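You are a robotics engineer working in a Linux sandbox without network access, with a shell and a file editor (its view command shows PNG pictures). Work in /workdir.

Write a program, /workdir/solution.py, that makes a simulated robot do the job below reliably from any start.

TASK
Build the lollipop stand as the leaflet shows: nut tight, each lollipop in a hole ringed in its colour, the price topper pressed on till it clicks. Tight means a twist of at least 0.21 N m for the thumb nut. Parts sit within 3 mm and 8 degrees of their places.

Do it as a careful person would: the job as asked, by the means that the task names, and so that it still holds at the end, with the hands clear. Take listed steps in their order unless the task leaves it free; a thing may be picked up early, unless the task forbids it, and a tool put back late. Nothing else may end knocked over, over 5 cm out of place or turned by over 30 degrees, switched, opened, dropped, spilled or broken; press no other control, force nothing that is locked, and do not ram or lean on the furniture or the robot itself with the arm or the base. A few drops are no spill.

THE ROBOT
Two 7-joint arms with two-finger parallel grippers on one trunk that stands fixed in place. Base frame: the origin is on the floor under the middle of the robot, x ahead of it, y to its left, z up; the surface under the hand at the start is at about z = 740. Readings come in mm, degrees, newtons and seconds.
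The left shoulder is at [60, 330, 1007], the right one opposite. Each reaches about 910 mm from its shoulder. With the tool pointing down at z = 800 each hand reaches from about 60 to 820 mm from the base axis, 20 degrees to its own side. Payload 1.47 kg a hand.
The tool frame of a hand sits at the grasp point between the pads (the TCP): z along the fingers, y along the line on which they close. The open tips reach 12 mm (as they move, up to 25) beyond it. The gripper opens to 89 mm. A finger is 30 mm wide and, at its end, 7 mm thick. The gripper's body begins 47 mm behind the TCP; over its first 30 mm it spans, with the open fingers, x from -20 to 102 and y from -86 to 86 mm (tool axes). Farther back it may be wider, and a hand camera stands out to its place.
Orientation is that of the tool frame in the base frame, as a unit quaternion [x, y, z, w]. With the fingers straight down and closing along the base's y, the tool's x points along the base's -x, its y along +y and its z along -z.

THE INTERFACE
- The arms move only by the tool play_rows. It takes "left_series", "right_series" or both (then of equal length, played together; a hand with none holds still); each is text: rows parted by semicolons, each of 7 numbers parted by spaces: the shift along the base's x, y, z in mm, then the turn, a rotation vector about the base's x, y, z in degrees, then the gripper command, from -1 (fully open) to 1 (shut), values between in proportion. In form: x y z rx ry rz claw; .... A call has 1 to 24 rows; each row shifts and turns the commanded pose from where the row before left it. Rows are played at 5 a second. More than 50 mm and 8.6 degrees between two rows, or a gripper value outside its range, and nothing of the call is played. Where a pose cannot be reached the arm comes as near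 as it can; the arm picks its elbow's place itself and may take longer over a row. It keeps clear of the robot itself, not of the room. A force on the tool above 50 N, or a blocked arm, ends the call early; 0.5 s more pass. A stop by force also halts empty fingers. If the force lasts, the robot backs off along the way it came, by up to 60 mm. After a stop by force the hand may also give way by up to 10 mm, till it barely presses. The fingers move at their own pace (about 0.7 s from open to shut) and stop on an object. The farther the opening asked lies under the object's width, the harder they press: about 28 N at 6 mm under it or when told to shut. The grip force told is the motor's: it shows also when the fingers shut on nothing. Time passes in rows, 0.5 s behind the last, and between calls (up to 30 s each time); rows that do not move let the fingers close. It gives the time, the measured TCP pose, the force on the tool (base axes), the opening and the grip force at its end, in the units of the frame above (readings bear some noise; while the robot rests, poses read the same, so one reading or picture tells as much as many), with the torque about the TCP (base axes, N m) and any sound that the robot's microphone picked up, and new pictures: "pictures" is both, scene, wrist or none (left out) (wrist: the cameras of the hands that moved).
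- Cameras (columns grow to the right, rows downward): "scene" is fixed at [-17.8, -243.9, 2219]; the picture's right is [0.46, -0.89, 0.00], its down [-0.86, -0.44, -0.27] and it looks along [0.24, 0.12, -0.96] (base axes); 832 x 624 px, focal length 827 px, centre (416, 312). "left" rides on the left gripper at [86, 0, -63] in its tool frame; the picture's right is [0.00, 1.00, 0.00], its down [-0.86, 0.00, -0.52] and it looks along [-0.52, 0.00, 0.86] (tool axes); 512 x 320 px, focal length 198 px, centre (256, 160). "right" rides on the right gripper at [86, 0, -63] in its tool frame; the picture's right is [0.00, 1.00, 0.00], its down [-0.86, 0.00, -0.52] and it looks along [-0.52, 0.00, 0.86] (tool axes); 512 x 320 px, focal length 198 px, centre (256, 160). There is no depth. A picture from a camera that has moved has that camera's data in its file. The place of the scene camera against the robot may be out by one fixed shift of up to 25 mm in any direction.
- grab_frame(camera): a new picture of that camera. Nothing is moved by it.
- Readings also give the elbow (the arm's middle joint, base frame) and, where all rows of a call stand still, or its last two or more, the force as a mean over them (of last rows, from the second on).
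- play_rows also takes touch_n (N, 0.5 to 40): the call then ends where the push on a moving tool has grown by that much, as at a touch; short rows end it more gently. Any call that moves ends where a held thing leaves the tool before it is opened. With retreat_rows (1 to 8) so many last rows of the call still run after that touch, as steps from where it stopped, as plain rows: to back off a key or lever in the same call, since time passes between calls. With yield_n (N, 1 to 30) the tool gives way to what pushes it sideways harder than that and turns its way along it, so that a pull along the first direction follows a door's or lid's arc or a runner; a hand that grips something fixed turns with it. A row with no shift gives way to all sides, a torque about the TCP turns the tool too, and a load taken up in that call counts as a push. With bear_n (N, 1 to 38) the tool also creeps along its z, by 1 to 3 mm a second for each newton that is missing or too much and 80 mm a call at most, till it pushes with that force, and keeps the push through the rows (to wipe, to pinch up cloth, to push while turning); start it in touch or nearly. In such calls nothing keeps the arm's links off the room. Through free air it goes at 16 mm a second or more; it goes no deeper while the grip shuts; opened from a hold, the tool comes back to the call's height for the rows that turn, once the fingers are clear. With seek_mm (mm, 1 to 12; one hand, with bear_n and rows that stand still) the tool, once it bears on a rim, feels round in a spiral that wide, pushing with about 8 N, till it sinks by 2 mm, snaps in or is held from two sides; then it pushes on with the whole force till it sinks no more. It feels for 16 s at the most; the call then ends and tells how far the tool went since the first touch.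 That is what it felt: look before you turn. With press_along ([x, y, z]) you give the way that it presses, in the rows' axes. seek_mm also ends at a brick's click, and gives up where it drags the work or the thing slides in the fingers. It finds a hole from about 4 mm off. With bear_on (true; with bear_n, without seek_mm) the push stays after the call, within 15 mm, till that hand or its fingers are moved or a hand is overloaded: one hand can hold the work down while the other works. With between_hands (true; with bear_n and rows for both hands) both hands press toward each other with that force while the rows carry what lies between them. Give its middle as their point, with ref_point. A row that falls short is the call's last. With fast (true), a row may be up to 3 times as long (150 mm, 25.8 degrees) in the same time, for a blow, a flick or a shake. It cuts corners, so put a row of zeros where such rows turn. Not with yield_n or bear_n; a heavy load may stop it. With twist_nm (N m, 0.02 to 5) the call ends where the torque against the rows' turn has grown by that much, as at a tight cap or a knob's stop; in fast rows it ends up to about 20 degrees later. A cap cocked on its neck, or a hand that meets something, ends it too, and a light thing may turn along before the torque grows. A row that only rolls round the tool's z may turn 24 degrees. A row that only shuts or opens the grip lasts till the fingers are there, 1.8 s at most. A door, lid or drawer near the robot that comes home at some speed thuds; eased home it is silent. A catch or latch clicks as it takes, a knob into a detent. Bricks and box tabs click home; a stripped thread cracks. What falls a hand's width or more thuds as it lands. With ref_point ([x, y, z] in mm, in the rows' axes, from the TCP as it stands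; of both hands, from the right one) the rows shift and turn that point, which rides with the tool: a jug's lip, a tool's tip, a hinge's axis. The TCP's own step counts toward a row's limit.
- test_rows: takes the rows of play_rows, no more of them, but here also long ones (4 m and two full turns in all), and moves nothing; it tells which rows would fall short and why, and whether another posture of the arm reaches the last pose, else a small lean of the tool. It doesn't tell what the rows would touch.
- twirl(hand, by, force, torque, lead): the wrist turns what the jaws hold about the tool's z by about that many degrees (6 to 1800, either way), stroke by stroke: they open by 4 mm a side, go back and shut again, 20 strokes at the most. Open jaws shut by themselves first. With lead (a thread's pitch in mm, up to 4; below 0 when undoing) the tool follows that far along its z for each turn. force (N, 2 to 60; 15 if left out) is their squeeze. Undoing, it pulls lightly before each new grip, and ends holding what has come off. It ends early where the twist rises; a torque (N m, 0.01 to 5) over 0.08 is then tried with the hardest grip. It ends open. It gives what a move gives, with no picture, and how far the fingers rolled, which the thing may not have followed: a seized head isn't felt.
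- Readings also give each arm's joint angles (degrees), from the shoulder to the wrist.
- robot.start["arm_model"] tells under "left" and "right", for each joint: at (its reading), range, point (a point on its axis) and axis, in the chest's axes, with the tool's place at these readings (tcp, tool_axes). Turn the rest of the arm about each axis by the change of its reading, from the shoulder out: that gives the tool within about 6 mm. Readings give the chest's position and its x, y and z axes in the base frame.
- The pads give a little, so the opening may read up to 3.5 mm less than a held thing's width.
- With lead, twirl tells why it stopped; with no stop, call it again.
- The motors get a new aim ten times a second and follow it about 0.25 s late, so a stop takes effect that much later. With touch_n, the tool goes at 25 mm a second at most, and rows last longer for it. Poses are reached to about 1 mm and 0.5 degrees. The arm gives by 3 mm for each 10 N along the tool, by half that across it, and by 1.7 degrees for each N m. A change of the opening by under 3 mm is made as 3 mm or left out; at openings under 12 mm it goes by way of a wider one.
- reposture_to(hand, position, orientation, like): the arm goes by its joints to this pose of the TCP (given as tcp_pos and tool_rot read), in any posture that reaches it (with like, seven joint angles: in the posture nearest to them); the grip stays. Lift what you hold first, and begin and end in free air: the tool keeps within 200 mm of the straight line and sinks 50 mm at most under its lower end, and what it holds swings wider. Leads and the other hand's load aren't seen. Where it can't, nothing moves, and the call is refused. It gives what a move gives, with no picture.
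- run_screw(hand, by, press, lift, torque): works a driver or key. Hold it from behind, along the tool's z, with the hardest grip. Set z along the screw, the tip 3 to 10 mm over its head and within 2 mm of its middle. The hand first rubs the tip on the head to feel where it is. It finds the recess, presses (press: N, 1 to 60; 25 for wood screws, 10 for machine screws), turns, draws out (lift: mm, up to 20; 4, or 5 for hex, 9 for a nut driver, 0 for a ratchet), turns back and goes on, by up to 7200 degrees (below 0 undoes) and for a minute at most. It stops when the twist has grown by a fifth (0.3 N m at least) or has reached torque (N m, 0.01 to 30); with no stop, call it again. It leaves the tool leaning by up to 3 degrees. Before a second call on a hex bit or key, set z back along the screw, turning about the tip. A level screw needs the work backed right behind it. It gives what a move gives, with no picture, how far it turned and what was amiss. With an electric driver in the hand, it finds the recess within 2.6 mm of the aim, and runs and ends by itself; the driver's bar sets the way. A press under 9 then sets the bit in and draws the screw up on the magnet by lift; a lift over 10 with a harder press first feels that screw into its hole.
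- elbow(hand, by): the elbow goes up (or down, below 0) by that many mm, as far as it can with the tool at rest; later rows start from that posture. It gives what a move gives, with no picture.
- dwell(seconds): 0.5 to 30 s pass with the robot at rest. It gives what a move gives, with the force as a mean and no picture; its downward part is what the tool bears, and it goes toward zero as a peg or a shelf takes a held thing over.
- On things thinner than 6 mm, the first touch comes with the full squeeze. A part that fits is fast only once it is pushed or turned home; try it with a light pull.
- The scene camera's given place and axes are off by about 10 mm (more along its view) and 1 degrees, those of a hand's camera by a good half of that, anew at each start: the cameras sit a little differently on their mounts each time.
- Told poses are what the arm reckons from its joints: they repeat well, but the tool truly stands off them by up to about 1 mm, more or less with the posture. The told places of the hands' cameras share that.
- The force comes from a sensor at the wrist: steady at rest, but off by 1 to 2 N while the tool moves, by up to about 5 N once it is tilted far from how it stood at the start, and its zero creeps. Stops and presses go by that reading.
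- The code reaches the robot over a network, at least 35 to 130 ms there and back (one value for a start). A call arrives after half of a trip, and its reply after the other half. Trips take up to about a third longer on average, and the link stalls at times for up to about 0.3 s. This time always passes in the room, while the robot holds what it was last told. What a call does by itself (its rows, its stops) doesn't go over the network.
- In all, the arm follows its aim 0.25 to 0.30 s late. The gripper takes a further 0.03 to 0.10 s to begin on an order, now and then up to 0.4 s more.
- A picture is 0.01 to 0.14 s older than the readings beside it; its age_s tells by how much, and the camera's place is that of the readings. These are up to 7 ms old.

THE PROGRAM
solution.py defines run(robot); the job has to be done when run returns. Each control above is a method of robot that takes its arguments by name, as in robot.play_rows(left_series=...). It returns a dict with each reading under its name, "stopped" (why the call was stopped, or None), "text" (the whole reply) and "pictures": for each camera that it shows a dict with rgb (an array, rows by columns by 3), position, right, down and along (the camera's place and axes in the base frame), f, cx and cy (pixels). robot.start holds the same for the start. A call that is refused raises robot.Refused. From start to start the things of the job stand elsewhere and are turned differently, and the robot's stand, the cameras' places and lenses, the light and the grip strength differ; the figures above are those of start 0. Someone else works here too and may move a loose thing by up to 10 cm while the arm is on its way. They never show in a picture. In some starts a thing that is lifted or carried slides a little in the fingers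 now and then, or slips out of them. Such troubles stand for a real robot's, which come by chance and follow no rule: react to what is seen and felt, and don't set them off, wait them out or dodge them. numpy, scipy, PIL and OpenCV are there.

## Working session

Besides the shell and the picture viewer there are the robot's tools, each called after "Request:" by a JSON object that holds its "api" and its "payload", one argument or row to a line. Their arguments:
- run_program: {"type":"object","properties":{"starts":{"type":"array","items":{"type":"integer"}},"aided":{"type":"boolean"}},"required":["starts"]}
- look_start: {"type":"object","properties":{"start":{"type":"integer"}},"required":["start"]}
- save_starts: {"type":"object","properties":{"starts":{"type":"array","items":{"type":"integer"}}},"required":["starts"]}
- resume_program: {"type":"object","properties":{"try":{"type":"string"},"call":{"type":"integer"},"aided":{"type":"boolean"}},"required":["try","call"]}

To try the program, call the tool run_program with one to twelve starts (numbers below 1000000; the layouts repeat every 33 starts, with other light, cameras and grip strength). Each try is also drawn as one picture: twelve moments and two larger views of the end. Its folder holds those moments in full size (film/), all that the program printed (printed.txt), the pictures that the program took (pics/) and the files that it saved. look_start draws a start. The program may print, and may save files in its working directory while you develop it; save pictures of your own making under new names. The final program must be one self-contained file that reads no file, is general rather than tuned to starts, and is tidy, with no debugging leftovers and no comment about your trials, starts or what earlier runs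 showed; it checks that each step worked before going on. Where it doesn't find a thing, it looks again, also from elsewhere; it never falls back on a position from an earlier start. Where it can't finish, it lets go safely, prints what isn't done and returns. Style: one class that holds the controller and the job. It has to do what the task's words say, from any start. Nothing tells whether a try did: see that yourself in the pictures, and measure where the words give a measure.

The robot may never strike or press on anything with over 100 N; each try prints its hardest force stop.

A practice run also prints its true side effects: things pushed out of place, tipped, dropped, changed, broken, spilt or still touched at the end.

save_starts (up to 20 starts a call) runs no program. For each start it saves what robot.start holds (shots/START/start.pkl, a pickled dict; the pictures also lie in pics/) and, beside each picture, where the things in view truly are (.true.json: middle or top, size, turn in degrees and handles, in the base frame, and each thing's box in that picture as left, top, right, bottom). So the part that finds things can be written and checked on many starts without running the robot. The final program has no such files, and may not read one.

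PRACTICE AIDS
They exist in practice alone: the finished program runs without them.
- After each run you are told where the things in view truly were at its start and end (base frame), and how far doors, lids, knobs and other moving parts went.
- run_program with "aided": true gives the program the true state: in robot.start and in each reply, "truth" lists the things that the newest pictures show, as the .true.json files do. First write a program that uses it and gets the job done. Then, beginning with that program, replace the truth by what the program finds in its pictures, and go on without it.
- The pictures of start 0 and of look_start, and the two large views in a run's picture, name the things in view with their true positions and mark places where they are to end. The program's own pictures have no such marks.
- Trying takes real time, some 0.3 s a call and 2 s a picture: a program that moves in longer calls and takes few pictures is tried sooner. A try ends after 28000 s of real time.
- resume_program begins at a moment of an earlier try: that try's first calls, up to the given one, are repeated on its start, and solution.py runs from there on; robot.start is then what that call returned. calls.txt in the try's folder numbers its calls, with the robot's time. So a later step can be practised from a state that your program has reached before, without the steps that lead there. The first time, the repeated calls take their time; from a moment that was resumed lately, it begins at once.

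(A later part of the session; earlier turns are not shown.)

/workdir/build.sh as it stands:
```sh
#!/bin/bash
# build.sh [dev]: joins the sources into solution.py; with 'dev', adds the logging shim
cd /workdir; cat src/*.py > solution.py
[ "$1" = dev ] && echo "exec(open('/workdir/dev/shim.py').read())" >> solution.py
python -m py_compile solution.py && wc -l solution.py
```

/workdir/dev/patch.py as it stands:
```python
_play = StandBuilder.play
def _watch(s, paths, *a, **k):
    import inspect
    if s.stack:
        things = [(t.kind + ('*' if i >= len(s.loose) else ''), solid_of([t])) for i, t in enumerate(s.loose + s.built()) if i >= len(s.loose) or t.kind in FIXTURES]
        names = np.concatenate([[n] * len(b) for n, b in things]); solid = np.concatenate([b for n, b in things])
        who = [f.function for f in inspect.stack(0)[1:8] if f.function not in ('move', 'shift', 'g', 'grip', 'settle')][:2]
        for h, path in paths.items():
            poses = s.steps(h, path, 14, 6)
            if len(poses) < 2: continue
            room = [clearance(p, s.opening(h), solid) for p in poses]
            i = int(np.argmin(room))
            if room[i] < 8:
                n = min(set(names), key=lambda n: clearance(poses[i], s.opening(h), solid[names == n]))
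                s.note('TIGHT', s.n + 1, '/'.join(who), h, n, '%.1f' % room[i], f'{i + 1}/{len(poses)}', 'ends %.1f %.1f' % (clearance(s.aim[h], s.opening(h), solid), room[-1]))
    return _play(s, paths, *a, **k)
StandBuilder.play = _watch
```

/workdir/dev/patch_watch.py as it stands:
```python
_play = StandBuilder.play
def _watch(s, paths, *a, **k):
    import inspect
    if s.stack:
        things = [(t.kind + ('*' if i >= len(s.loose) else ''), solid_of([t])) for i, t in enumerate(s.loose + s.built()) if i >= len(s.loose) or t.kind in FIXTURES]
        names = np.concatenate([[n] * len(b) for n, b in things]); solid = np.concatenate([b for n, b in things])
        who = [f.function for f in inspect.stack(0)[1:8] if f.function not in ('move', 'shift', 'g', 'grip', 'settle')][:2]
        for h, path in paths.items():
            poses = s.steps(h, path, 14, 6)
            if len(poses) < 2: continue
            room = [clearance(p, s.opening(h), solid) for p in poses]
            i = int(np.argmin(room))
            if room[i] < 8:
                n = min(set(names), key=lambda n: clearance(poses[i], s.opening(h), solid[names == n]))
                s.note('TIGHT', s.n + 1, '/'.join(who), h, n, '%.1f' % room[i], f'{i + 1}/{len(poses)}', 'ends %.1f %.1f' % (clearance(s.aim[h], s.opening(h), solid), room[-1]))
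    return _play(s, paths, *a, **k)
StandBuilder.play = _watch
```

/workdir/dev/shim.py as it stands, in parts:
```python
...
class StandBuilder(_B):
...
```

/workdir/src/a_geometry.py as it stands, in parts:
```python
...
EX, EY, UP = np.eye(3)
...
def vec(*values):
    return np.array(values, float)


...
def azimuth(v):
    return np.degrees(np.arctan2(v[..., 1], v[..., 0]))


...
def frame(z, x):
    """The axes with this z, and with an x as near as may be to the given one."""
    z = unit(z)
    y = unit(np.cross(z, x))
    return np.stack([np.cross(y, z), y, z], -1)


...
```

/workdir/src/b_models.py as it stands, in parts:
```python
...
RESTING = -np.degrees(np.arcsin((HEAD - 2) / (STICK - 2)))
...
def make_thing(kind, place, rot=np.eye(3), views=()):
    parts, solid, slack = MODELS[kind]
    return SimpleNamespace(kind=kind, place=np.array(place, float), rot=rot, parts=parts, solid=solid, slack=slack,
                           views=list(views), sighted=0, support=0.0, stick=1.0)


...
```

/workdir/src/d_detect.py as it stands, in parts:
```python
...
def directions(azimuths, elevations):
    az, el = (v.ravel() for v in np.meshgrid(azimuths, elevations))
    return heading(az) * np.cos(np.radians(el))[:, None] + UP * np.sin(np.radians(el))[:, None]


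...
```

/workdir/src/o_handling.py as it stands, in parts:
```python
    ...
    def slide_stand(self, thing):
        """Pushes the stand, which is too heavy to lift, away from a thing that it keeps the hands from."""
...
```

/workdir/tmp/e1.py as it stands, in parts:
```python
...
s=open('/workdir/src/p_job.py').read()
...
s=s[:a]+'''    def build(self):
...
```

```bash
cd /workdir && cp dev/patch_watch.py dev/patch.py && cat >> dev/patch.py <<'E'
_build = StandBuilder.build
def _b2(s):
    s.sides = vec(-770, 670)
    ghost = make_thing('red', vec(690, -56, 752.5), frame(directions(-77, RESTING)[0], UP))
    s.loose.append(ghost)
    try:
        s.slide_stand(ghost)
    except Setback as e: print('setback', e)
    s.loose = [t for t in s.loose if t is not ghost]
    print('stand', s.stack[0].place)
    _build(s)
StandBuilder.build = _b2
E
echo "053_start211 250" > dev/resume.txt; ./build.sh dev; grep -n "def directions" -A5 src/*.py; grep -n "def frame" -A6 src/*.py; python - <<'E'
exec(open('/workdir/tmp/t1.py').read())
g = make_thing('red', vec(690, -56, 752.5), frame(directions(-77, RESTING)[0], UP)); print(g.rot, azimuth(g.rot[:,2]))
E
```

```text
2368 solution.py
src/d_detect.py:102:def directions(azimuths, elevations):
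src/d_detect.py-103-    az, el = (v.ravel() for v in np.meshgrid(azimuths, elevations))
src/d_detect.py-104-    return heading(az) * np.cos(np.radians(el))[:, None] + UP * np.sin(np.radians(el))[:, None]
src/d_detect.py-105-
src/d_detect.py-106-
src/d_detect.py-107-def fit_lollipop(thing, props):
src/a_geometry.py:66:def frame(z, x):
src/a_geometry.py-67-    """The axes with this z, and with an x as near as may be to the given one."""
src/a_geometry.py-68-    z = unit(z)
src/a_geometry.py-69-    y = unit(np.cross(z, x))
src/a_geometry.py-70-    return np.stack([np.cross(y, z), y, z], -1)
src/a_geometry.py-71-
src/a_geometry.py-72-
[[ 0.03 -0.97  0.22]
 [-0.13 -0.22 -0.97]
 [ 0.99  0.   -0.13]] -77.0
```

Request:
{"api": "resume_program", "payload": {
  "try": "053_start211",
  "call": 250
}}

```text
start 211: the program ran to its end; ended at 1836 s after 730 calls; force stops 0; side effects: none; picture: runs/058_start211/film.png
truly, at the start (base frame, mm): stand foot middle [593.0, -77.0, 828.0], turned -154.0 degrees; large tier middle [545.0, 179.0, 761.0], turned -89.0 degrees; small tier middle [794.0, 295.0, 759.0], turned -158.0 degrees; spacer middle [366.0, 239.0, 751.0], turned 57.0 degrees; spacer middle [606.0, 421.0, 751.0], turned 51.0 degrees; collar middle [435.0, 330.0, 744.0], turned 101.0 degrees; red lollipop middle [354.0, -512.0, 748.0], turned -84.0 degrees; red lollipop middle [747.0, -477.0, 748.0], turned -48.0 degrees; red lollipop middle [371.0, -309.0, 748.0], turned 138.0 degrees; red lollipop middle [615.0, -517.0, 748.0], turned 134.0 degrees; green lollipop middle [461.0, -330.0, 748.0], turned -119.0 degrees; green lollipop middle [548.0, -210.0, 748.0], turned 69.0 degrees; green lollipop middle [290.0, -369.0, 746.0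], turned 103.0 degrees; green lollipop middle [423.0, -178.0, 748.0], turned 1.0 degrees; yellow lollipop middle [350.0, -95.0, 748.0], turned -82.0 degrees; yellow lollipop middle [646.0, -546.0, 748.0], turned 63.0 degrees
truly, at the end (base frame, mm): stand foot middle [543.0, 8.0, 828.0], turned -154.0 degrees; large tier middle [543.0, 8.0, 799.0], turned -65.0 degrees; small tier middle [543.0, 8.0, 861.0], turned -155.0 degrees; collar middle [543.0, 7.0, 884.0], turned 102.0 degrees; red lollipop middle [576.0, -61.0, 829.0], turned 24.0 degrees; red lollipop middle [617.0, 46.0, 829.0], turned 110.0 degrees; red lollipop middle [474.0, -26.0, 829.0], turned -65.0 degrees; red lollipop middle [508.0, 76.0, 829.0], turned 25.0 degrees; green lollipop middle [472.0, 37.0, 829.0], turned 71.0 degrees; green lollipop middle [570.0, 82.0, 829.0], turned 149.0 degrees; green lollipop middle [617.0, -20.0, 829.0], turned 56.0 degrees; green lollipop middle [517.0, -65.0, 829.0], turned -29.0 degrees; yellow lollipop middle [558.0, 44.0, 893.0], turned -176.0 degrees; yellow lollipop middle [584.0, -4.0, 893.0], turned -96.0 degrees; yellow lollipop middle [505.0, 25.0, 893.0], turned -26.0 degrees; yellow lollipop middle [531.0, -29.0, 893.0], turned -79.0 degrees
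stand [542.5   9.  740. ]
[395 pick] Setback: the green has slipped out of the right hand.
[416 pick] Setback: the green has slipped out of the right hand.
[493 plant] Setback: the green has slipped out of the right hand.
[512 pick] Setback: the fingers met something on their way to the green.
[578 hand_over] Setback: the green has slipped out of the right hand.
[811 hand_over] Setback: the yellow has slipped out of the right hand.
The stand is built.
calls 980 t 1835.8 cpu 147 stack 8 planted 12 tight True
```

View /workdir/runs/058_start211/film.png

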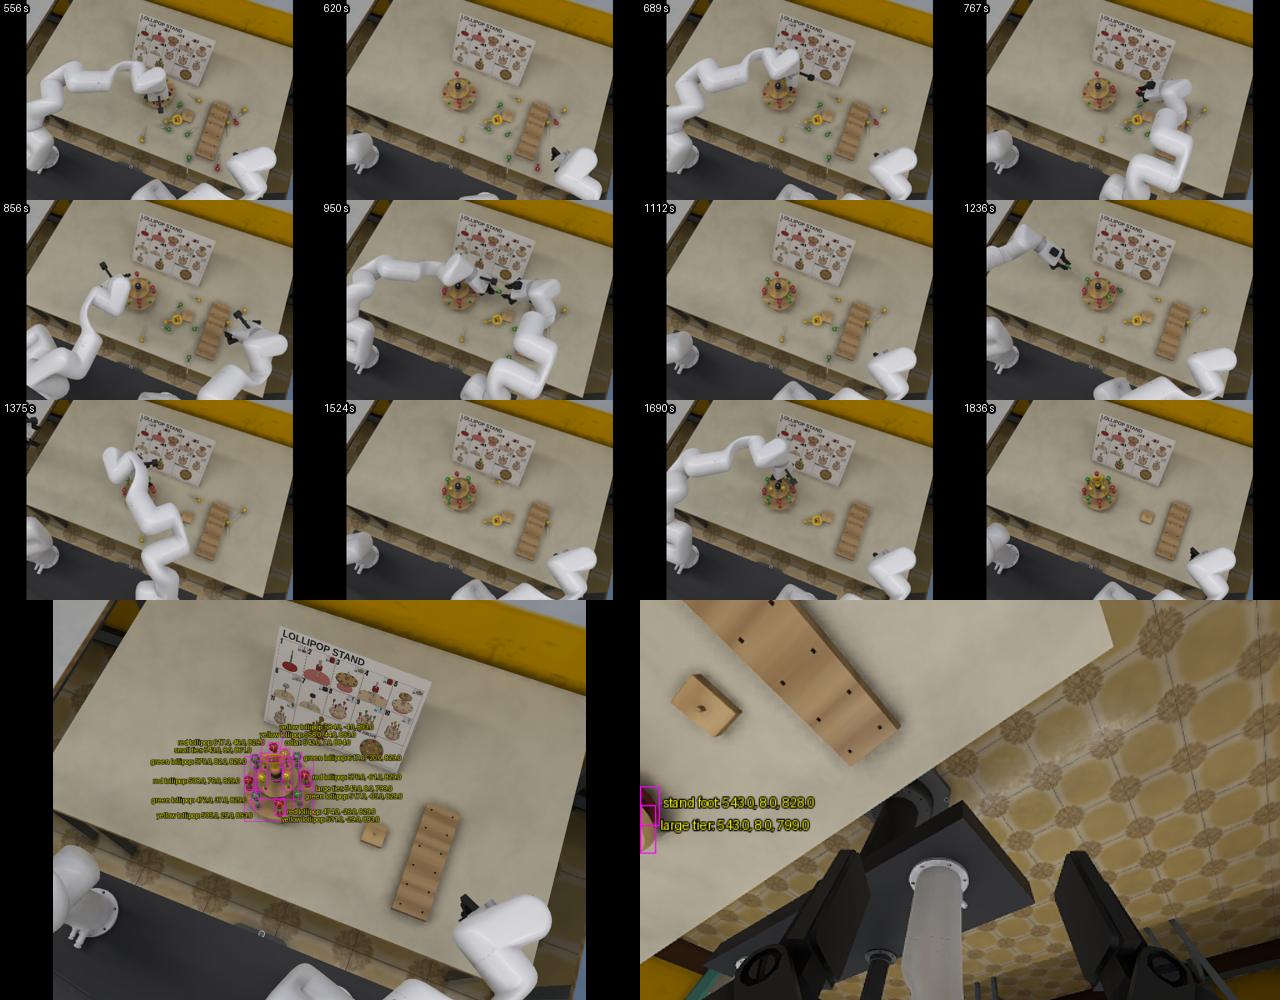

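```bash
cd /workdir && W=170 ./lg 058_start211 0 285
```

```text
# slide_stand red[690. -56. 752.5] az-77 el-7 s0.00 @250
 251 559.5 elbow r0 by=300 l [519.4,-110.3,921.1] g38.1 F[0.1,0.1,-0.3] left hand out of reach, approached as far as the arm can: row 1
 253 565.2 r24 l [311.1,559.8,1040.2] g38.1 F[0.6,-0.3,-0.7] 
 255 569.3 r13 [pic] r [654.3,-183.5,876.4] g50.0 F[-0.6,0.0,-0.1] 
## check_stand right @255
 => check_stand small tier[592.9 -76.6 842. ] yaw24.8 s0.00 cpu0.0
 256 570.8 r1 r [655.0,-182.6,834.7] g50.0 F[-0.6,0.3,0.1] 
 257 573.6 r7 touch_n=5 r [653.7,-183.5,800.9] g50.0 F[-0.6,0.2,0.3] 
TIGHT 258 slide_stand/_b2 right red* -10.4 11/11 ends 8.4 -10.4
 258 579.0 r24 touch_n=22 r [598.6,-89.5,802.4] g50.3 F[4.2,-8.0,0.8] 
TIGHT 259 slide_stand/_b2 right large tier* 0.0 1/2 ends -4.5 0.0
 259 580.1 r3 r [605.4,-102.6,800.8] g50.0 F[-0.7,0.1,0.5] 
 260 581.3 r3 r [605.7,-102.8,876.1] g50.0 F[-0.5,-0.3,0.0] 
## sight_stand right @260
 264 587.7 r24 r [507.3,67.4,980.7] g88.7 F[-0.7,-0.2,0.3] 
 265 589.1 r4 [pic] r [494.9,89.2,987.1] g88.7 F[-0.7,-0.4,0.4] 
 266 590.5 elbow r0 by=300 r [495.1,88.9,986.6] g88.7 F[-1.0,0.1,0.3] right hand out of reach, approached as far as the arm can: row 1
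 268 593.1 r10 [pic] r [506.6,94.5,986.9] g88.7 F[-0.7,-0.1,0.4] 
 270 595.9 r10 [pic] r [573.3,27.6,986.5] g88.7 F[-0.3,-0.2,0.3] 
 272 598.6 r10 [pic] r [568.4,16.2,986.7] g88.7 F[-0.6,-0.1,0.4] 
 274 604.5 r24 r [493.6,18.7,986.2] g88.7 F[-0.5,0.1,0.0] 
 275 605.5 r2 [pic] r [490.8,18.6,987.0] g88.7 F[-0.4,0.0,0.7] 
 277 608.0 r9 [pic] r [525.6,57.8,987.0] g88.7 F[-0.6,-0.3,0.3] 
 279 610.7 r10 [pic] r [592.4,-9.3,987.5] g88.7 F[-0.6,0.1,0.3] 
 281 613.4 r10 [pic] r [587.1,-20.1,986.9] g88.7 F[-0.6,0.2,0.4] 
 => sight_stand foot[542.5 9. 740. ] yaw24.8 s0.97 (large tier[542.5 9. 778. ] yaw24.9 s0.00,small tier[542.5 9. 842. ] yaw24.8 s0.00) [-1. 0.5 -1.7 -0.1 0.1 -0.3] cpu2.5
 => slide_stand [] cpu3.1
# plant red @281
## sight_stand left @281
 283 619.7 r14 r [310.6,-561.7,1039.9] g88.7 F[-0.9,-0.3,0.2] 
 284 621.1 elbow r0 by=300 r [311.0,-561.2,1039.8] g88.7 F[-0.5,0.0,0.4] right hand out of reach, approached as far as the arm can: row 1
```

```bash
cd /workdir && cp dev/patch_watch.py dev/patch.py && cp -r src bak/src_058 && ./build.sh && python tmp/lint.py && cp solution.py bak/solution_plain_058.py && grep -n "open(\|exec(\|/workdir" solution.py; tail -5 solution.py
```

```text
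2367 solution.py
unused method __init__
undefined set()
undefined self set()
max len 135 9
red 7; yellow 8; green 3; wood 11; table 4; ground 3; pale 7; black 4; dark 4; stick 2; white 2;         print("Not done: " + "; ".join(self.undone()) + "." if self.undone() else "The stand is built.")


def run(robot):
    StandBuilder(robot).build()
```

Request:
{"api": "run_program", "payload": {
  "starts": [219,220,221,222,223,224,225,226,227,228,229,230]
}}

```text
start 219: the program ran to its end; ended at 1375 s after 743 calls; force stops 0; side effects: none; picture: runs/059_start219/film.png
truly, at the start (base frame, mm): stand foot middle [419.0, 106.0, 828.0], turned 35.0 degrees; large tier middle [453.0, 399.0, 761.0], turned 5.0 degrees; small tier middle [363.0, 595.0, 759.0], turned -7.0 degrees; spacer middle [593.0, 474.0, 751.0], turned 84.0 degrees; spacer middle [604.0, 362.0, 751.0], turned -9.0 degrees; collar middle [620.0, 253.0, 744.0], turned 66.0 degrees; red lollipop middle [311.0, -156.0, 748.0], turned 117.0 degrees; red lollipop middle [501.0, -307.0, 748.0], turned -61.0 degrees; red lollipop middle [639.0, -55.0, 748.0], turned -53.0 degrees; red lollipop middle [711.0, -260.0, 748.0], turned -41.0 degrees; green lollipop middle [480.0, -153.0, 748.0], turned 94.0 degrees; green lollipop middle [291.0, -218.0, 748.0], turned -17.0 degrees; green lollipop middle [419.0, -27.0, 748.0], turned -80.0 degrees; green lollipop middle [672.0, -133.0, 748.0], turned -180.0 degrees; yellow lollipop middle [313.0, -72.0, 748.0], turned -10.0 degrees; yellow lollipop middle [362.0, -326.0, 748.0], turned -117.0 degrees
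truly, at the end (base frame, mm): stand foot middle [419.0, 106.0, 828.0], turned 35.0 degrees; large tier middle [419.0, 106.0, 799.0], turned 34.0 degrees; small tier middle [419.0, 106.0, 861.0], turned 35.0 degrees; collar middle [418.0, 106.0, 884.0], turned 67.0 degrees; red lollipop middle [375.0, 170.0, 829.0], turned -150.0 degrees; red lollipop middle [354.0, 65.0, 829.0], turned -31.0 degrees; red lollipop middle [462.0, 43.0, 829.0], turned 34.0 degrees; red lollipop middle [482.0, 151.0, 829.0], turned 134.0 degrees; green lollipop middle [432.0, 189.0, 829.0], turned 167.0 degrees; green lollipop middle [496.0, 92.0, 829.0], turned 74.0 degrees; green lollipop middle [343.0, 120.0, 829.0], turned -110.0 degrees; green lollipop middle [405.0, 31.0, 829.0], turned -20.0 degrees; yellow lollipop middle [378.0, 117.0, 893.0], turned 131.0 degrees; yellow lollipop middle [457.0, 97.0, 893.0], turned 151.0 degrees; yellow lollipop middle [424.0, 149.0, 893.0], turned 73.0 degrees; yellow lollipop middle [411.0, 68.0, 893.0], turned 160.0 degrees
Setback: the fingers did not close on the large tier.
Setback: the yellow has slipped out of the left hand.
The stand is built.

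start 220: the program ran to its end; ended at 1370 s after 716 calls; force stops 0; side effects: none; picture: runs/059_start220/film.png
truly, at the start (base frame, mm): stand foot middle [504.0, 84.0, 828.0], turned 144.0 degrees; large tier middle [550.0, 312.0, 761.0], turned 173.0 degrees; small tier middle [334.0, 404.0, 759.0], turned -11.0 degrees; spacer middle [378.0, 570.0, 751.0], turned 24.0 degrees; spacer middle [462.0, 499.0, 751.0], turned 170.0 degrees; collar middle [354.0, 187.0, 744.0], turned -26.0 degrees; red lollipop middle [509.0, -44.0, 748.0], turned 65.0 degrees; red lollipop middle [348.0, -261.0, 748.0], turned 123.0 degrees; red lollipop middle [431.0, -267.0, 748.0], turned 101.0 degrees; red lollipop middle [248.0, -416.0, 748.0], turned 175.0 degrees; green lollipop middle [345.0, -182.0, 748.0], turned -165.0 degrees; green lollipop middle [446.0, -42.0, 748.0], turned -36.0 degrees; green lollipop middle [613.0, -138.0, 748.0], turned -59.0 degrees; green lollipop middle [657.0, -409.0, 748.0], turned -39.0 degrees; yellow lollipop middle [431.0, -434.0, 748.0], turned -115.0 degrees; yellow lollipop middle [265.0, -218.0, 748.0], turned -160.0 degrees
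truly, at the end (base frame, mm): stand foot middle [504.0, 85.0, 828.0], turned 144.0 degrees; large tier middle [505.0, 85.0, 799.0], turned 143.0 degrees; small tier middle [505.0, 85.0, 861.0], turned -36.0 degrees; collar middle [505.0, 85.0, 884.0], turned -24.0 degrees; red lollipop middle [460.0, 22.0, 829.0], turned -75.0 degrees; red lollipop middle [443.0, 131.0, 829.0], turned -148.0 degrees; red lollipop middle [567.0, 39.0, 829.0], turned 45.0 degrees; red lollipop middle [550.0, 147.0, 829.0], turned 127.0 degrees; green lollipop middle [581.0, 96.0, 829.0], turned 97.0 degrees; green lollipop middle [495.0, 161.0, 829.0], turned 177.0 degrees; green lollipop middle [429.0, 73.0, 829.0], turned -107.0 degrees; green lollipop middle [517.0, 9.0, 829.0], turned 2.0 degrees; yellow lollipop middle [514.0, 46.0, 893.0], turned -25.0 degrees; yellow lollipop middle [547.0, 93.0, 893.0], turned -9.0 degrees; yellow lollipop middle [461.0, 81.0, 893.0], turned 39.0 degrees; yellow lollipop middle [496.0, 127.0, 893.0], turned 74.0 degrees
The stand is built.

start 221: the program ran to its end; ended at 1342 s after 714 calls; force stops 0; side effects: none; picture: runs/059_start221/film.png
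truly, at the start (base frame, mm): stand foot middle [437.0, 184.0, 828.0], turned -9.0 degrees; large tier middle [577.0, 389.0, 761.0], turned -91.0 degrees; small tier middle [432.0, 626.0, 759.0], turned 108.0 degrees; spacer middle [356.0, 417.0, 751.0], turned -173.0 degrees; spacer middle [702.0, 294.0, 751.0], turned 88.0 degrees; collar middle [651.0, 536.0, 744.0], turned -159.0 degrees; red lollipop middle [309.0, -276.0, 748.0], turned 45.0 degrees; red lollipop middle [393.0, 50.0, 748.0], turned 68.0 degrees; red lollipop middle [652.0, 24.0, 748.0], turned -149.0 degrees; red lollipop middle [594.0, -154.0, 748.0], turned -108.0 degrees; green lollipop middle [433.0, -338.0, 748.0], turned 29.0 degrees; green lollipop middle [421.0, -7.0, 748.0], turned -49.0 degrees; green lollipop middle [732.0, -110.0, 748.0], turned -124.0 degrees; green lollipop middle [465.0, 38.0, 748.0], turned 62.0 degrees; yellow lollipop middle [594.0, 0.0, 748.0], turned -130.0 degrees; yellow lollipop middle [592.0, -331.0, 748.0], turned 142.0 degrees
truly, at the end (base frame, mm): large tier middle [505.0, 153.0, 799.0], turned -98.0 degrees; small tier middle [505.0, 153.0, 861.0], turned 82.0 degrees; collar middle [506.0, 153.0, 884.0], turned -158.0 degrees; red lollipop middle [494.0, 77.0, 829.0], turned -18.0 degrees; red lollipop middle [429.0, 163.0, 829.0], turned -106.0 degrees; red lollipop middle [514.0, 230.0, 829.0], turned 156.0 degrees; red lollipop middle [583.0, 143.0, 829.0], turned 73.0 degrees; green lollipop middle [566.0, 203.0, 829.0], turned 121.0 degrees; green lollipop middle [555.0, 93.0, 829.0], turned 46.0 degrees; green lollipop middle [444.0, 107.0, 829.0], turned -45.0 degrees; green lollipop middle [457.0, 217.0, 829.0], turned -148.0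 degrees; yellow lollipop middle [469.0, 130.0, 893.0], turned 46.0 degrees; yellow lollipop middle [478.0, 185.0, 893.0], turned 119.0 degrees; yellow lollipop middle [531.0, 124.0, 893.0], turned -30.0 degrees; yellow lollipop middle [538.0, 182.0, 893.0], turned 1.0 degrees; thumb nut middle [505.0, 153.0, 896.0], turned -18.0 degrees
The stand is built.

start 222: the program ran to its end; ended at 1456 s after 739 calls; force stops 0; side effects: none; picture: runs/059_start222/film.png
truly, at the start (base frame, mm): stand foot middle [553.0, 66.0, 828.0], turned 2.0 degrees; large tier middle [579.0, 293.0, 761.0], turned 0.0 degrees; small tier middle [393.0, 452.0, 759.0], turned -99.0 degrees; spacer middle [437.0, 189.0, 751.0], turned 52.0 degrees; spacer middle [573.0, 452.0, 751.0], turned -154.0 degrees; collar middle [358.0, 216.0, 744.0], turned 3.0 degrees; red lollipop middle [369.0, -427.0, 748.0], turned -103.0 degrees; red lollipop middle [683.0, -139.0, 748.0], turned -85.0 degrees; red lollipop middle [365.0, -263.0, 748.0], turned 140.0 degrees; red lollipop middle [747.0, -169.0, 748.0], turned 56.0 degrees; green lollipop middle [429.0, -67.0, 748.0], turned 4.0 degrees; green lollipop middle [328.0, -130.0, 748.0], turned 58.0 degrees; green lollipop middle [426.0, -202.0, 748.0], turned -116.0 degrees; green lollipop middle [671.0, -313.0, 767.0], turned 96.0 degrees; yellow lollipop middle [284.0, -39.0, 748.0], turned 163.0 degrees; yellow lollipop middle [578.0, -78.0, 748.0], turned 170.0 degrees
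truly, at the end (base frame, mm): stand foot middle [553.0, 66.0, 828.0], turned 2.0 degrees; large tier middle [553.0, 66.0, 799.0], turned 2.0 degrees; small tier middle [553.0, 66.0, 861.0], turned -88.0 degrees; collar middle [553.0, 66.0, 884.0], turned 3.0 degrees; red lollipop middle [630.0, 69.0, 829.0], turned 92.0 degrees; red lollipop middle [550.0, 143.0, 829.0], turned 179.0 degrees; red lollipop middle [476.0, 63.0, 829.0], turned -108.0 degrees; red lollipop middle [556.0, -12.0, 829.0], turned 19.0 degrees; green lollipop middle [609.0, 13.0, 829.0], turned 47.0 degrees; green lollipop middle [605.0, 122.0, 829.0], turned 139.0 degrees; green lollipop middle [497.0, 119.0, 829.0], turned -133.0 degrees; green lollipop middle [501.0, 10.0, 829.0], turned -44.0 degrees; yellow lollipop middle [578.0, 96.0, 893.0], turned 60.0 degrees; yellow lollipop middle [582.0, 40.0, 893.0], turned 30.0 degrees; yellow lollipop middle [527.0, 94.0, 893.0], turned 47.0 degrees; yellow lollipop middle [525.0, 36.0, 893.0], turned -31.0 degrees
Setback: the red has slipped out of the left hand.
Setback: the yellow has slipped out of the left hand.
The stand is built.

start 223: the program ran to its end; ended at 1381 s after 700 calls; force stops 0; side effects: none; picture: runs/059_start223/film.png
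truly, at the start (base frame, mm): stand foot middle [508.0, 79.0, 828.0], turned -153.0 degrees; large tier middle [677.0, 674.0, 761.0], turned -84.0 degrees; small tier middle [461.0, 503.0, 759.0], turned 172.0 degrees; spacer middle [401.0, 404.0, 751.0], turned -171.0 degrees; spacer middle [647.0, 390.0, 751.0], turned 99.0 degrees; collar middle [397.0, 222.0, 744.0], turned 0.0 degrees; red lollipop middle [347.0, 52.0, 748.0], turned 176.0 degrees; red lollipop middle [439.0, -135.0, 748.0], turned -87.0 degrees; red lollipop middle [686.0, 134.0, 755.0], turned 22.0 degrees; red lollipop middle [363.0, -95.0, 748.0], turned -56.0 degrees; green lollipop middle [347.0, -184.0, 748.0], turned 39.0 degrees; green lollipop middle [315.0, -32.0, 748.0], turned -136.0 degrees; green lollipop middle [644.0, -154.0, 748.0], turned -122.0 degrees; green lollipop middle [638.0, -83.0, 748.0], turned -150.0 degrees; yellow lollipop middle [380.0, -357.0, 748.0], turned -63.0 degrees; yellow lollipop middle [291.0, -130.0, 748.0], turned -179.0 degrees
truly, at the end (base frame, mm): stand foot middle [507.0, 79.0, 828.0], turned -152.0 degrees; large tier middle [507.0, 80.0, 799.0], turned -62.0 degrees; small tier middle [508.0, 79.0, 861.0], turned -152.0 degrees; collar middle [508.0, 79.0, 884.0], turned -1.0 degrees; red lollipop middle [472.0, 148.0, 829.0], turned -145.0 degrees; red lollipop middle [574.0, 117.0, 829.0], turned 119.0 degrees; red lollipop middle [436.0, 40.0, 829.0], turned 84.0 degrees; red lollipop middle [545.0, 5.0, 829.0], turned 28.0 degrees; green lollipop middle [434.0, 102.0, 829.0], turned -30.0 degrees; green lollipop middle [580.0, 56.0, 829.0], turned 77.0 degrees; green lollipop middle [484.0, 7.0, 829.0], turned -18.0 degrees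; green lollipop middle [528.0, 155.0, 829.0], turned 163.0 degrees; yellow lollipop middle [517.0, 121.0, 893.0], turned 60.0 degrees; yellow lollipop middle [465.0, 89.0, 893.0], turned 135.0 degrees; yellow lollipop middle [545.0, 70.0, 893.0], turned -29.0 degrees; yellow lollipop middle [499.0, 41.0, 893.0], turned -28.0 degrees
The stand is built.

start 224: the program ran to its end; ended at 1416 s after 751 calls; force stops 0; side effects: none; picture: runs/059_start224/film.png
truly, at the start (base frame, mm): stand foot middle [394.0, 3.0, 828.0], turned 40.0 degrees; large tier middle [552.0, 213.0, 761.0], turned 0.0 degrees; small tier middle [353.0, 456.0, 759.0], turned 118.0 degrees; spacer middle [566.0, 480.0, 751.0], turned 21.0 degrees; spacer middle [364.0, 184.0, 751.0], turned -119.0 degrees; collar middle [614.0, 374.0, 744.0], turned 114.0 degrees; red lollipop middle [437.0, -479.0, 748.0], turned -16.0 degrees; red lollipop middle [714.0, -191.0, 748.0], turned -107.0 degrees; red lollipop middle [599.0, -484.0, 748.0], turned -50.0 degrees; red lollipop middle [370.0, -304.0, 748.0], turned 88.0 degrees; green lollipop middle [327.0, -305.0, 761.0], turned 143.0 degrees; green lollipop middle [489.0, -321.0, 764.0], turned -145.0 degrees; green lollipop middle [325.0, -248.0, 748.0], turned 119.0 degrees; green lollipop middle [588.0, -112.0, 748.0], turned -102.0 degrees; yellow lollipop middle [375.0, -171.0, 748.0], turned 58.0 degrees; yellow lollipop middle [228.0, -276.0, 744.0], turned 103.0 degrees
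truly, at the end (base frame, mm): stand foot middle [394.0, 3.0, 828.0], turned 40.0 degrees; large tier middle [394.0, 4.0, 799.0], turned 39.0 degrees; small tier middle [395.0, 4.0, 861.0], turned 129.0 degrees; collar middle [394.0, 4.0, 884.0], turned 113.0 degrees; red lollipop middle [336.0, -46.0, 829.0], turned -60.0 degrees; red lollipop middle [444.0, -55.0, 829.0], turned 34.0 degrees; red lollipop middle [454.0, 53.0, 829.0], turned 120.0 degrees; red lollipop middle [345.0, 63.0, 829.0], turned -152.0 degrees; green lollipop middle [318.0, 11.0, 829.0], turned 157.0 degrees; green lollipop middle [388.0, -73.0, 829.0], turned 9.0 degrees; green lollipop middle [471.0, -2.0, 829.0], turned 74.0 degrees; green lollipop middle [400.0, 80.0, 829.0], turned 170.0 degrees; yellow lollipop middle [351.0, 5.0, 893.0], turned 161.0 degrees; yellow lollipop middle [438.0, -4.0, 893.0], turned 31.0 degrees; yellow lollipop middle [387.0, -35.0, 893.0], turned 49.0 degrees; yellow lollipop middle [397.0, 47.0, 893.0], turned 62.0 degrees
The stand is built.

start 225: the program ran to its end; ended at 1560 s after 816 calls; force stops 0; side effects: none; picture: runs/059_start225/film.png
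truly, at the start (base frame, mm): stand foot middle [569.0, 110.0, 828.0], turned -103.0 degrees; large tier middle [499.0, 326.0, 761.0], turned -19.0 degrees; small tier middle [340.0, 579.0, 759.0], turned 28.0 degrees; spacer middle [572.0, 484.0, 751.0], turned -62.0 degrees; spacer middle [680.0, 412.0, 751.0], turned -34.0 degrees; collar middle [425.0, 101.0, 744.0], turned 71.0 degrees; red lollipop middle [536.0, -8.0, 748.0], turned -84.0 degrees; red lollipop middle [688.0, -77.0, 748.0], turned 17.0 degrees; red lollipop middle [361.0, -228.0, 748.0], turned -98.0 degrees; red lollipop middle [340.0, -355.0, 748.0], turned 107.0 degrees; green lollipop middle [263.0, -341.0, 741.0], turned 40.0 degrees; green lollipop middle [668.0, -176.0, 748.0], turned 97.0 degrees; green lollipop middle [624.0, -369.0, 748.0], turned -42.0 degrees; green lollipop middle [633.0, -29.0, 748.0], turned -58.0 degrees; yellow lollipop middle [685.0, -368.0, 748.0], turned -66.0 degrees; yellow lollipop middle [553.0, -405.0, 748.0], turned 179.0 degrees
truly, at the end (base frame, mm): large tier middle [569.0, 112.0, 799.0], turned -12.0 degrees; small tier middle [569.0, 112.0, 861.0], turned -13.0 degrees; collar middle [569.0, 112.0, 884.0], turned 61.0 degrees; red lollipop middle [554.0, 37.0, 829.0], turned -14.0 degrees; red lollipop middle [585.0, 187.0, 829.0], turned 171.0 degrees; red lollipop middle [494.0, 129.0, 829.0], turned -57.0 degrees; red lollipop middle [644.0, 96.0, 829.0], turned 159.0 degrees; green lollipop middle [505.0, 71.0, 829.0], turned -93.0 degrees; green lollipop middle [612.0, 47.0, 829.0], turned 38.0 degrees; green lollipop middle [526.0, 177.0, 829.0], turned -162.0 degrees; green lollipop middle [634.0, 154.0, 829.0], turned 128.0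 degrees; yellow lollipop middle [606.0, 138.0, 893.0], turned 14.0 degrees; yellow lollipop middle [543.0, 148.0, 893.0], turned 96.0 degrees; yellow lollipop middle [530.0, 91.0, 893.0], turned 50.0 degrees; yellow lollipop middle [588.0, 77.0, 893.0], turned 60.0 degrees; thumb nut middle [569.0, 112.0, 896.0], turned 96.0 degrees
Setback: the topper has slipped out of the right hand.
The stand is built.

start 226: the program ran to its end; ended at 1442 s after 707 calls; force stops 0; side effects: none; picture: runs/059_start226/film.png
truly, at the start (base frame, mm): stand foot middle [418.0, 129.0, 828.0], turned 71.0 degrees; large tier middle [546.0, 421.0, 761.0], turned 90.0 degrees; small tier middle [333.0, 396.0, 759.0], turned -38.0 degrees; spacer middle [427.0, 707.0, 751.0], turned 115.0 degrees; spacer middle [517.0, 704.0, 751.0], turned 99.0 degrees; collar middle [443.0, 559.0, 744.0], turned 113.0 degrees; red lollipop middle [476.0, -251.0, 748.0], turned -74.0 degrees; red lollipop middle [631.0, -48.0, 748.0], turned -64.0 degrees; red lollipop middle [626.0, 71.0, 748.0], turned 125.0 degrees; red lollipop middle [255.0, -184.0, 748.0], turned 18.0 degrees; green lollipop middle [362.0, -312.0, 748.0], turned 158.0 degrees; green lollipop middle [557.0, -53.0, 748.0], turned 149.0 degrees; green lollipop middle [558.0, -264.0, 748.0], turned 76.0 degrees; green lollipop middle [652.0, -266.0, 748.0], turned -133.0 degrees; yellow lollipop middle [626.0, -11.0, 748.0], turned 122.0 degrees; yellow lollipop middle [303.0, -262.0, 748.0], turned 84.0 degrees
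truly, at the end (base frame, mm): stand foot middle [418.0, 129.0, 828.0], turned 71.0 degrees; large tier middle [418.0, 129.0, 799.0], turned 72.0 degrees; small tier middle [419.0, 129.0, 861.0], turned -18.0 degrees; collar middle [418.0, 130.0, 884.0], turned 114.0 degrees; red lollipop middle [345.0, 152.0, 829.0], turned -120.0 degrees; red lollipop middle [442.0, 202.0, 829.0], turned 165.0 degrees; red lollipop middle [497.0, 102.0, 829.0], turned 74.0 degrees; red lollipop middle [395.0, 54.0, 829.0], turned 81.0 degrees; green lollipop middle [383.0, 199.0, 829.0], turned -150.0 degrees; green lollipop middle [489.0, 165.0, 829.0], turned 109.0 degrees; green lollipop middle [348.0, 90.0, 829.0], turned -59.0 degrees; green lollipop middle [454.0, 59.0, 829.0], turned 30.0 degrees; yellow lollipop middle [379.0, 112.0, 893.0], turned 45.0 degrees; yellow lollipop middle [452.0, 149.0, 893.0], turned 44.0 degrees; yellow lollipop middle [437.0, 95.0, 893.0], turned 45.0 degrees; yellow lollipop middle [402.0, 170.0, 893.0], turned -29.0 degrees
The stand is built.

start 227: the program ran to its end; ended at 1520 s after 781 calls; force stops 0; side effects: none; picture: runs/059_start227/film.png
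truly, at the start (base frame, mm): stand foot middle [521.0, 117.0, 828.0], turned -81.0 degrees; large tier middle [708.0, 526.0, 761.0], turned -173.0 degrees; small tier middle [483.0, 425.0, 759.0], turned 20.0 degrees; spacer middle [566.0, 580.0, 751.0], turned 7.0 degrees; spacer middle [509.0, 271.0, 751.0], turned 171.0 degrees; collar middle [806.0, 314.0, 744.0], turned 105.0 degrees; red lollipop middle [636.0, -289.0, 767.0], turned 2.0 degrees; red lollipop middle [625.0, -418.0, 748.0], turned 89.0 degrees; red lollipop middle [757.0, -389.0, 748.0], turned -125.0 degrees; red lollipop middle [536.0, -62.0, 748.0], turned -140.0 degrees; green lollipop middle [724.0, -431.0, 748.0], turned -47.0 degrees; green lollipop middle [744.0, -93.0, 748.0], turned -14.0 degrees; green lollipop middle [645.0, -50.0, 748.0], turned 2.0 degrees; green lollipop middle [585.0, -259.0, 748.0], turned 72.0 degrees; yellow lollipop middle [748.0, -313.0, 748.0], turned 139.0 degrees; yellow lollipop middle [462.0, -54.0, 748.0], turned 92.0 degrees
truly, at the end (base frame, mm): stand foot middle [521.0, 117.0, 828.0], turned -81.0 degrees; large tier middle [522.0, 117.0, 799.0], turned -170.0 degrees; small tier middle [522.0, 117.0, 861.0], turned 10.0 degrees; collar middle [522.0, 117.0, 884.0], turned 105.0 degrees; red lollipop middle [507.0, 193.0, 829.0], turned 95.0 degrees; red lollipop middle [532.0, 39.0, 829.0], turned -2.0 degrees; red lollipop middle [446.0, 103.0, 829.0], turned -50.0 degrees; red lollipop middle [597.0, 131.0, 829.0], turned 103.0 degrees; green lollipop middle [564.0, 182.0, 829.0], turned 150.0 degrees; green lollipop middle [587.0, 71.0, 829.0], turned -7.0 degrees; green lollipop middle [459.0, 162.0, 829.0], turned -116.0 degrees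; green lollipop middle [476.0, 47.0, 829.0], turned -31.0 degrees; yellow lollipop middle [545.0, 153.0, 893.0], turned 16.0 degrees; yellow lollipop middle [496.0, 84.0, 893.0], turned 19.0 degrees; yellow lollipop middle [485.0, 139.0, 893.0], turned 135.0 degrees; yellow lollipop middle [555.0, 97.0, 893.0], turned 46.0 degrees
Setback: the red has slipped out of the right hand.
Setback: the green has slipped out of the right hand.
Setback: the yellow has slipped out of the left hand.
The stand is built.

start 228: the program ran to its end; ended at 1405 s after 733 calls; force stops 0; side effects: none; picture: runs/059_start228/film.png
truly, at the start (base frame, mm): stand foot middle [455.0, 46.0, 828.0], turned -95.0 degrees; large tier middle [471.0, 295.0, 761.0], turned 2.0 degrees; small tier middle [468.0, 566.0, 759.0], turned 171.0 degrees; spacer middle [745.0, 410.0, 751.0], turned 15.0 degrees; spacer middle [569.0, 503.0, 751.0], turned 64.0 degrees; collar middle [479.0, -63.0, 744.0], turned -6.0 degrees; red lollipop middle [494.0, -465.0, 748.0], turned 121.0 degrees; red lollipop middle [465.0, -422.0, 748.0], turned -68.0 degrees; red lollipop middle [680.0, -157.0, 748.0], turned -63.0 degrees; red lollipop middle [353.0, -245.0, 748.0], turned -152.0 degrees; green lollipop middle [575.0, -132.0, 748.0], turned 63.0 degrees; green lollipop middle [355.0, -173.0, 748.0], turned 34.0 degrees; green lollipop middle [479.0, -99.0, 748.0], turned 70.0 degrees; green lollipop middle [650.0, -215.0, 748.0], turned -72.0 degrees; yellow lollipop middle [309.0, 6.0, 748.0], turned -118.0 degrees; yellow lollipop middle [691.0, -326.0, 748.0], turned 24.0 degrees
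truly, at the end (base frame, mm): stand foot middle [455.0, 46.0, 828.0], turned -95.0 degrees; large tier middle [456.0, 46.0, 799.0], turned -5.0 degrees; small tier middle [455.0, 46.0, 861.0], turned 174.0 degrees; collar middle [455.0, 46.0, 884.0], turned 4.0 degrees; red lollipop middle [447.0, -36.0, 829.0], turned -68.0 degrees; red lollipop middle [379.0, 53.0, 829.0], turned -38.0 degrees; red lollipop middle [532.0, 40.0, 829.0], turned 85.0 degrees; red lollipop middle [465.0, 122.0, 829.0], turned 168.0 degrees; green lollipop middle [515.0, 95.0, 829.0], turned 135.0 degrees; green lollipop middle [405.0, 104.0, 829.0], turned -150.0 degrees; green lollipop middle [504.0, -14.0, 829.0], turned 17.0 degrees; green lollipop middle [397.0, -3.0, 829.0], turned -47.0 degrees; yellow lollipop middle [420.0, 21.0, 893.0], turned 49.0 degrees; yellow lollipop middle [484.0, 16.0, 893.0], turned -39.0 degrees; yellow lollipop middle [430.0, 82.0, 893.0], turned -30.0 degrees; yellow lollipop middle [486.0, 70.0, 893.0], turned 24.0 degrees
Setback: the fingers met something on their way to the green.
Setback: the yellow lollipop does not stand in its hole.
The stand is built.

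start 229: the program ran to its end; ended at 1442 s after 742 calls; force stops 0; side effects: none; picture: runs/059_start229/film.png
truly, at the start (base frame, mm): stand foot middle [530.0, 203.0, 828.0], turned -180.0 degrees; large tier middle [553.0, 421.0, 761.0], turned 95.0 degrees; small tier middle [348.0, 520.0, 759.0], turned -174.0 degrees; spacer middle [610.0, 690.0, 751.0], turned 71.0 degrees; spacer middle [394.0, 636.0, 751.0], turned 2.0 degrees; collar middle [321.0, 252.0, 744.0], turned 154.0 degrees; red lollipop middle [355.0, -49.0, 748.0], turned 28.0 degrees; red lollipop middle [662.0, -287.0, 748.0], turned -154.0 degrees; red lollipop middle [248.0, -234.0, 748.0], turned 142.0 degrees; red lollipop middle [282.0, -286.0, 748.0], turned 67.0 degrees; green lollipop middle [580.0, -132.0, 748.0], turned -86.0 degrees; green lollipop middle [234.0, 138.0, 745.0], turned 107.0 degrees; green lollipop middle [496.0, 90.0, 748.0], turned -50.0 degrees; green lollipop middle [571.0, 15.0, 748.0], turned 129.0 degrees; yellow lollipop middle [368.0, 108.0, 748.0], turned -112.0 degrees; yellow lollipop middle [300.0, 46.0, 748.0], turned -114.0 degrees
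truly, at the end (base frame, mm): large tier middle [530.0, 203.0, 799.0], turned 90.0 degrees; small tier middle [530.0, 203.0, 861.0], turned 180.0 degrees; collar middle [529.0, 203.0, 884.0], turned 152.0 degrees; red lollipop middle [530.0, 280.0, 829.0], turned 177.0 degrees; red lollipop middle [607.0, 201.0, 829.0], turned 89.0 degrees; red lollipop middle [454.0, 200.0, 829.0], turned -53.0 degrees; red lollipop middle [529.0, 126.0, 829.0], turned -3.0 degrees; green lollipop middle [585.0, 149.0, 829.0], turned -29.0 degrees; green lollipop middle [474.0, 256.0, 829.0], turned -155.0 degrees; green lollipop middle [477.0, 145.0, 829.0], turned -54.0 degrees; green lollipop middle [583.0, 260.0, 829.0], turned 134.0 degrees; yellow lollipop middle [502.0, 176.0, 893.0], turned -14.0 degrees; yellow lollipop middle [561.0, 176.0, 893.0], turned -14.0 degrees; yellow lollipop middle [502.0, 236.0, 893.0], turned -13.0 degrees; yellow lollipop middle [560.0, 237.0, 893.0], turned 14.0 degrees; thumb nut middle [530.0, 203.0, 896.0], turned -6.0 degrees
The stand is built.

start 230: the program ran to its end; ended at 2128 s after 992 calls; force stops 0; side effects: none; picture: runs/059_start230/film.png
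truly, at the start (base frame, mm): stand foot middle [598.0, 192.0, 828.0], turned 86.0 degrees; large tier middle [650.0, 502.0, 761.0], turned -170.0 degrees; small tier middle [447.0, 713.0, 759.0], turned 151.0 degrees; spacer middle [491.0, 343.0, 751.0], turned 60.0 degrees; spacer middle [470.0, 247.0, 751.0], turned -172.0 degrees; collar middle [407.0, 373.0, 744.0], turned -84.0 degrees; red lollipop middle [457.0, -78.0, 748.0], turned -144.0 degrees; red lollipop middle [490.0, -275.0, 748.0], turned 63.0 degrees; red lollipop middle [793.0, -100.0, 748.0], turned -66.0 degrees; red lollipop middle [619.0, -137.0, 768.0], turned -163.0 degrees; green lollipop middle [416.0, 77.0, 748.0], turned -176.0 degrees; green lollipop middle [772.0, -162.0, 748.0], turned 62.0 degrees; green lollipop middle [710.0, -292.0, 748.0], turned 16.0 degrees; green lollipop middle [536.0, 51.0, 748.0], turned -127.0 degrees; yellow lollipop middle [370.0, 65.0, 748.0], turned -97.0 degrees; yellow lollipop middle [715.0, -245.0, 748.0], turned 91.0 degrees
truly, at the end (base frame, mm): stand foot middle [598.0, 192.0, 828.0], turned 86.0 degrees; large tier middle [598.0, 192.0, 799.0], turned 176.0 degrees; small tier middle [598.0, 192.0, 861.0], turned 175.0 degrees; spacer middle [598.0, 192.0, 831.0], turned -147.0 degrees; collar middle [599.0, 192.0, 884.0], turned -86.0 degrees; red lollipop middle [678.0, 189.0, 829.0], turned 90.0 degrees; red lollipop middle [605.0, 273.0, 829.0], turned 179.0 degrees; red lollipop middle [520.0, 198.0, 829.0], turned -177.0 degrees; red lollipop middle [592.0, 114.0, 829.0], turned 8.0 degrees; green lollipop middle [539.0, 143.0, 829.0], turned -67.0 degrees; green lollipop middle [662.0, 244.0, 829.0], turned 137.0 degrees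; green lollipop middle [649.0, 133.0, 829.0], turned 60.0 degrees; yellow lollipop middle [370.0, 65.0, 748.0], turned -97.0 degrees; yellow lollipop middle [714.0, -244.0, 748.0], turned 90.0 degrees; yellow lollipop middle [589.0, -303.0, 748.0], turned 173.0 degrees; yellow lollipop middle [725.0, -123.0, 748.0], turned -1.0 degrees
Setback: the red has slipped out of the right hand.
Setback: the red has slipped out of the left hand.
Setback: the green has slipped out of the right hand.
Setback: the stand is not where it was.
Setback: the stand is not where it was.
Setback: the stand is not where it was.
Setback: the stand is not where it was.
Setback: the stand is not where it was.
Setback: the stand is not where it was.
Setback: the stand is not where it was.
Stopping: the stand is not where it was.
Not done: stand 1 green lollipop(s); stand 4 yellow lollipop(s); press the topper on.
```

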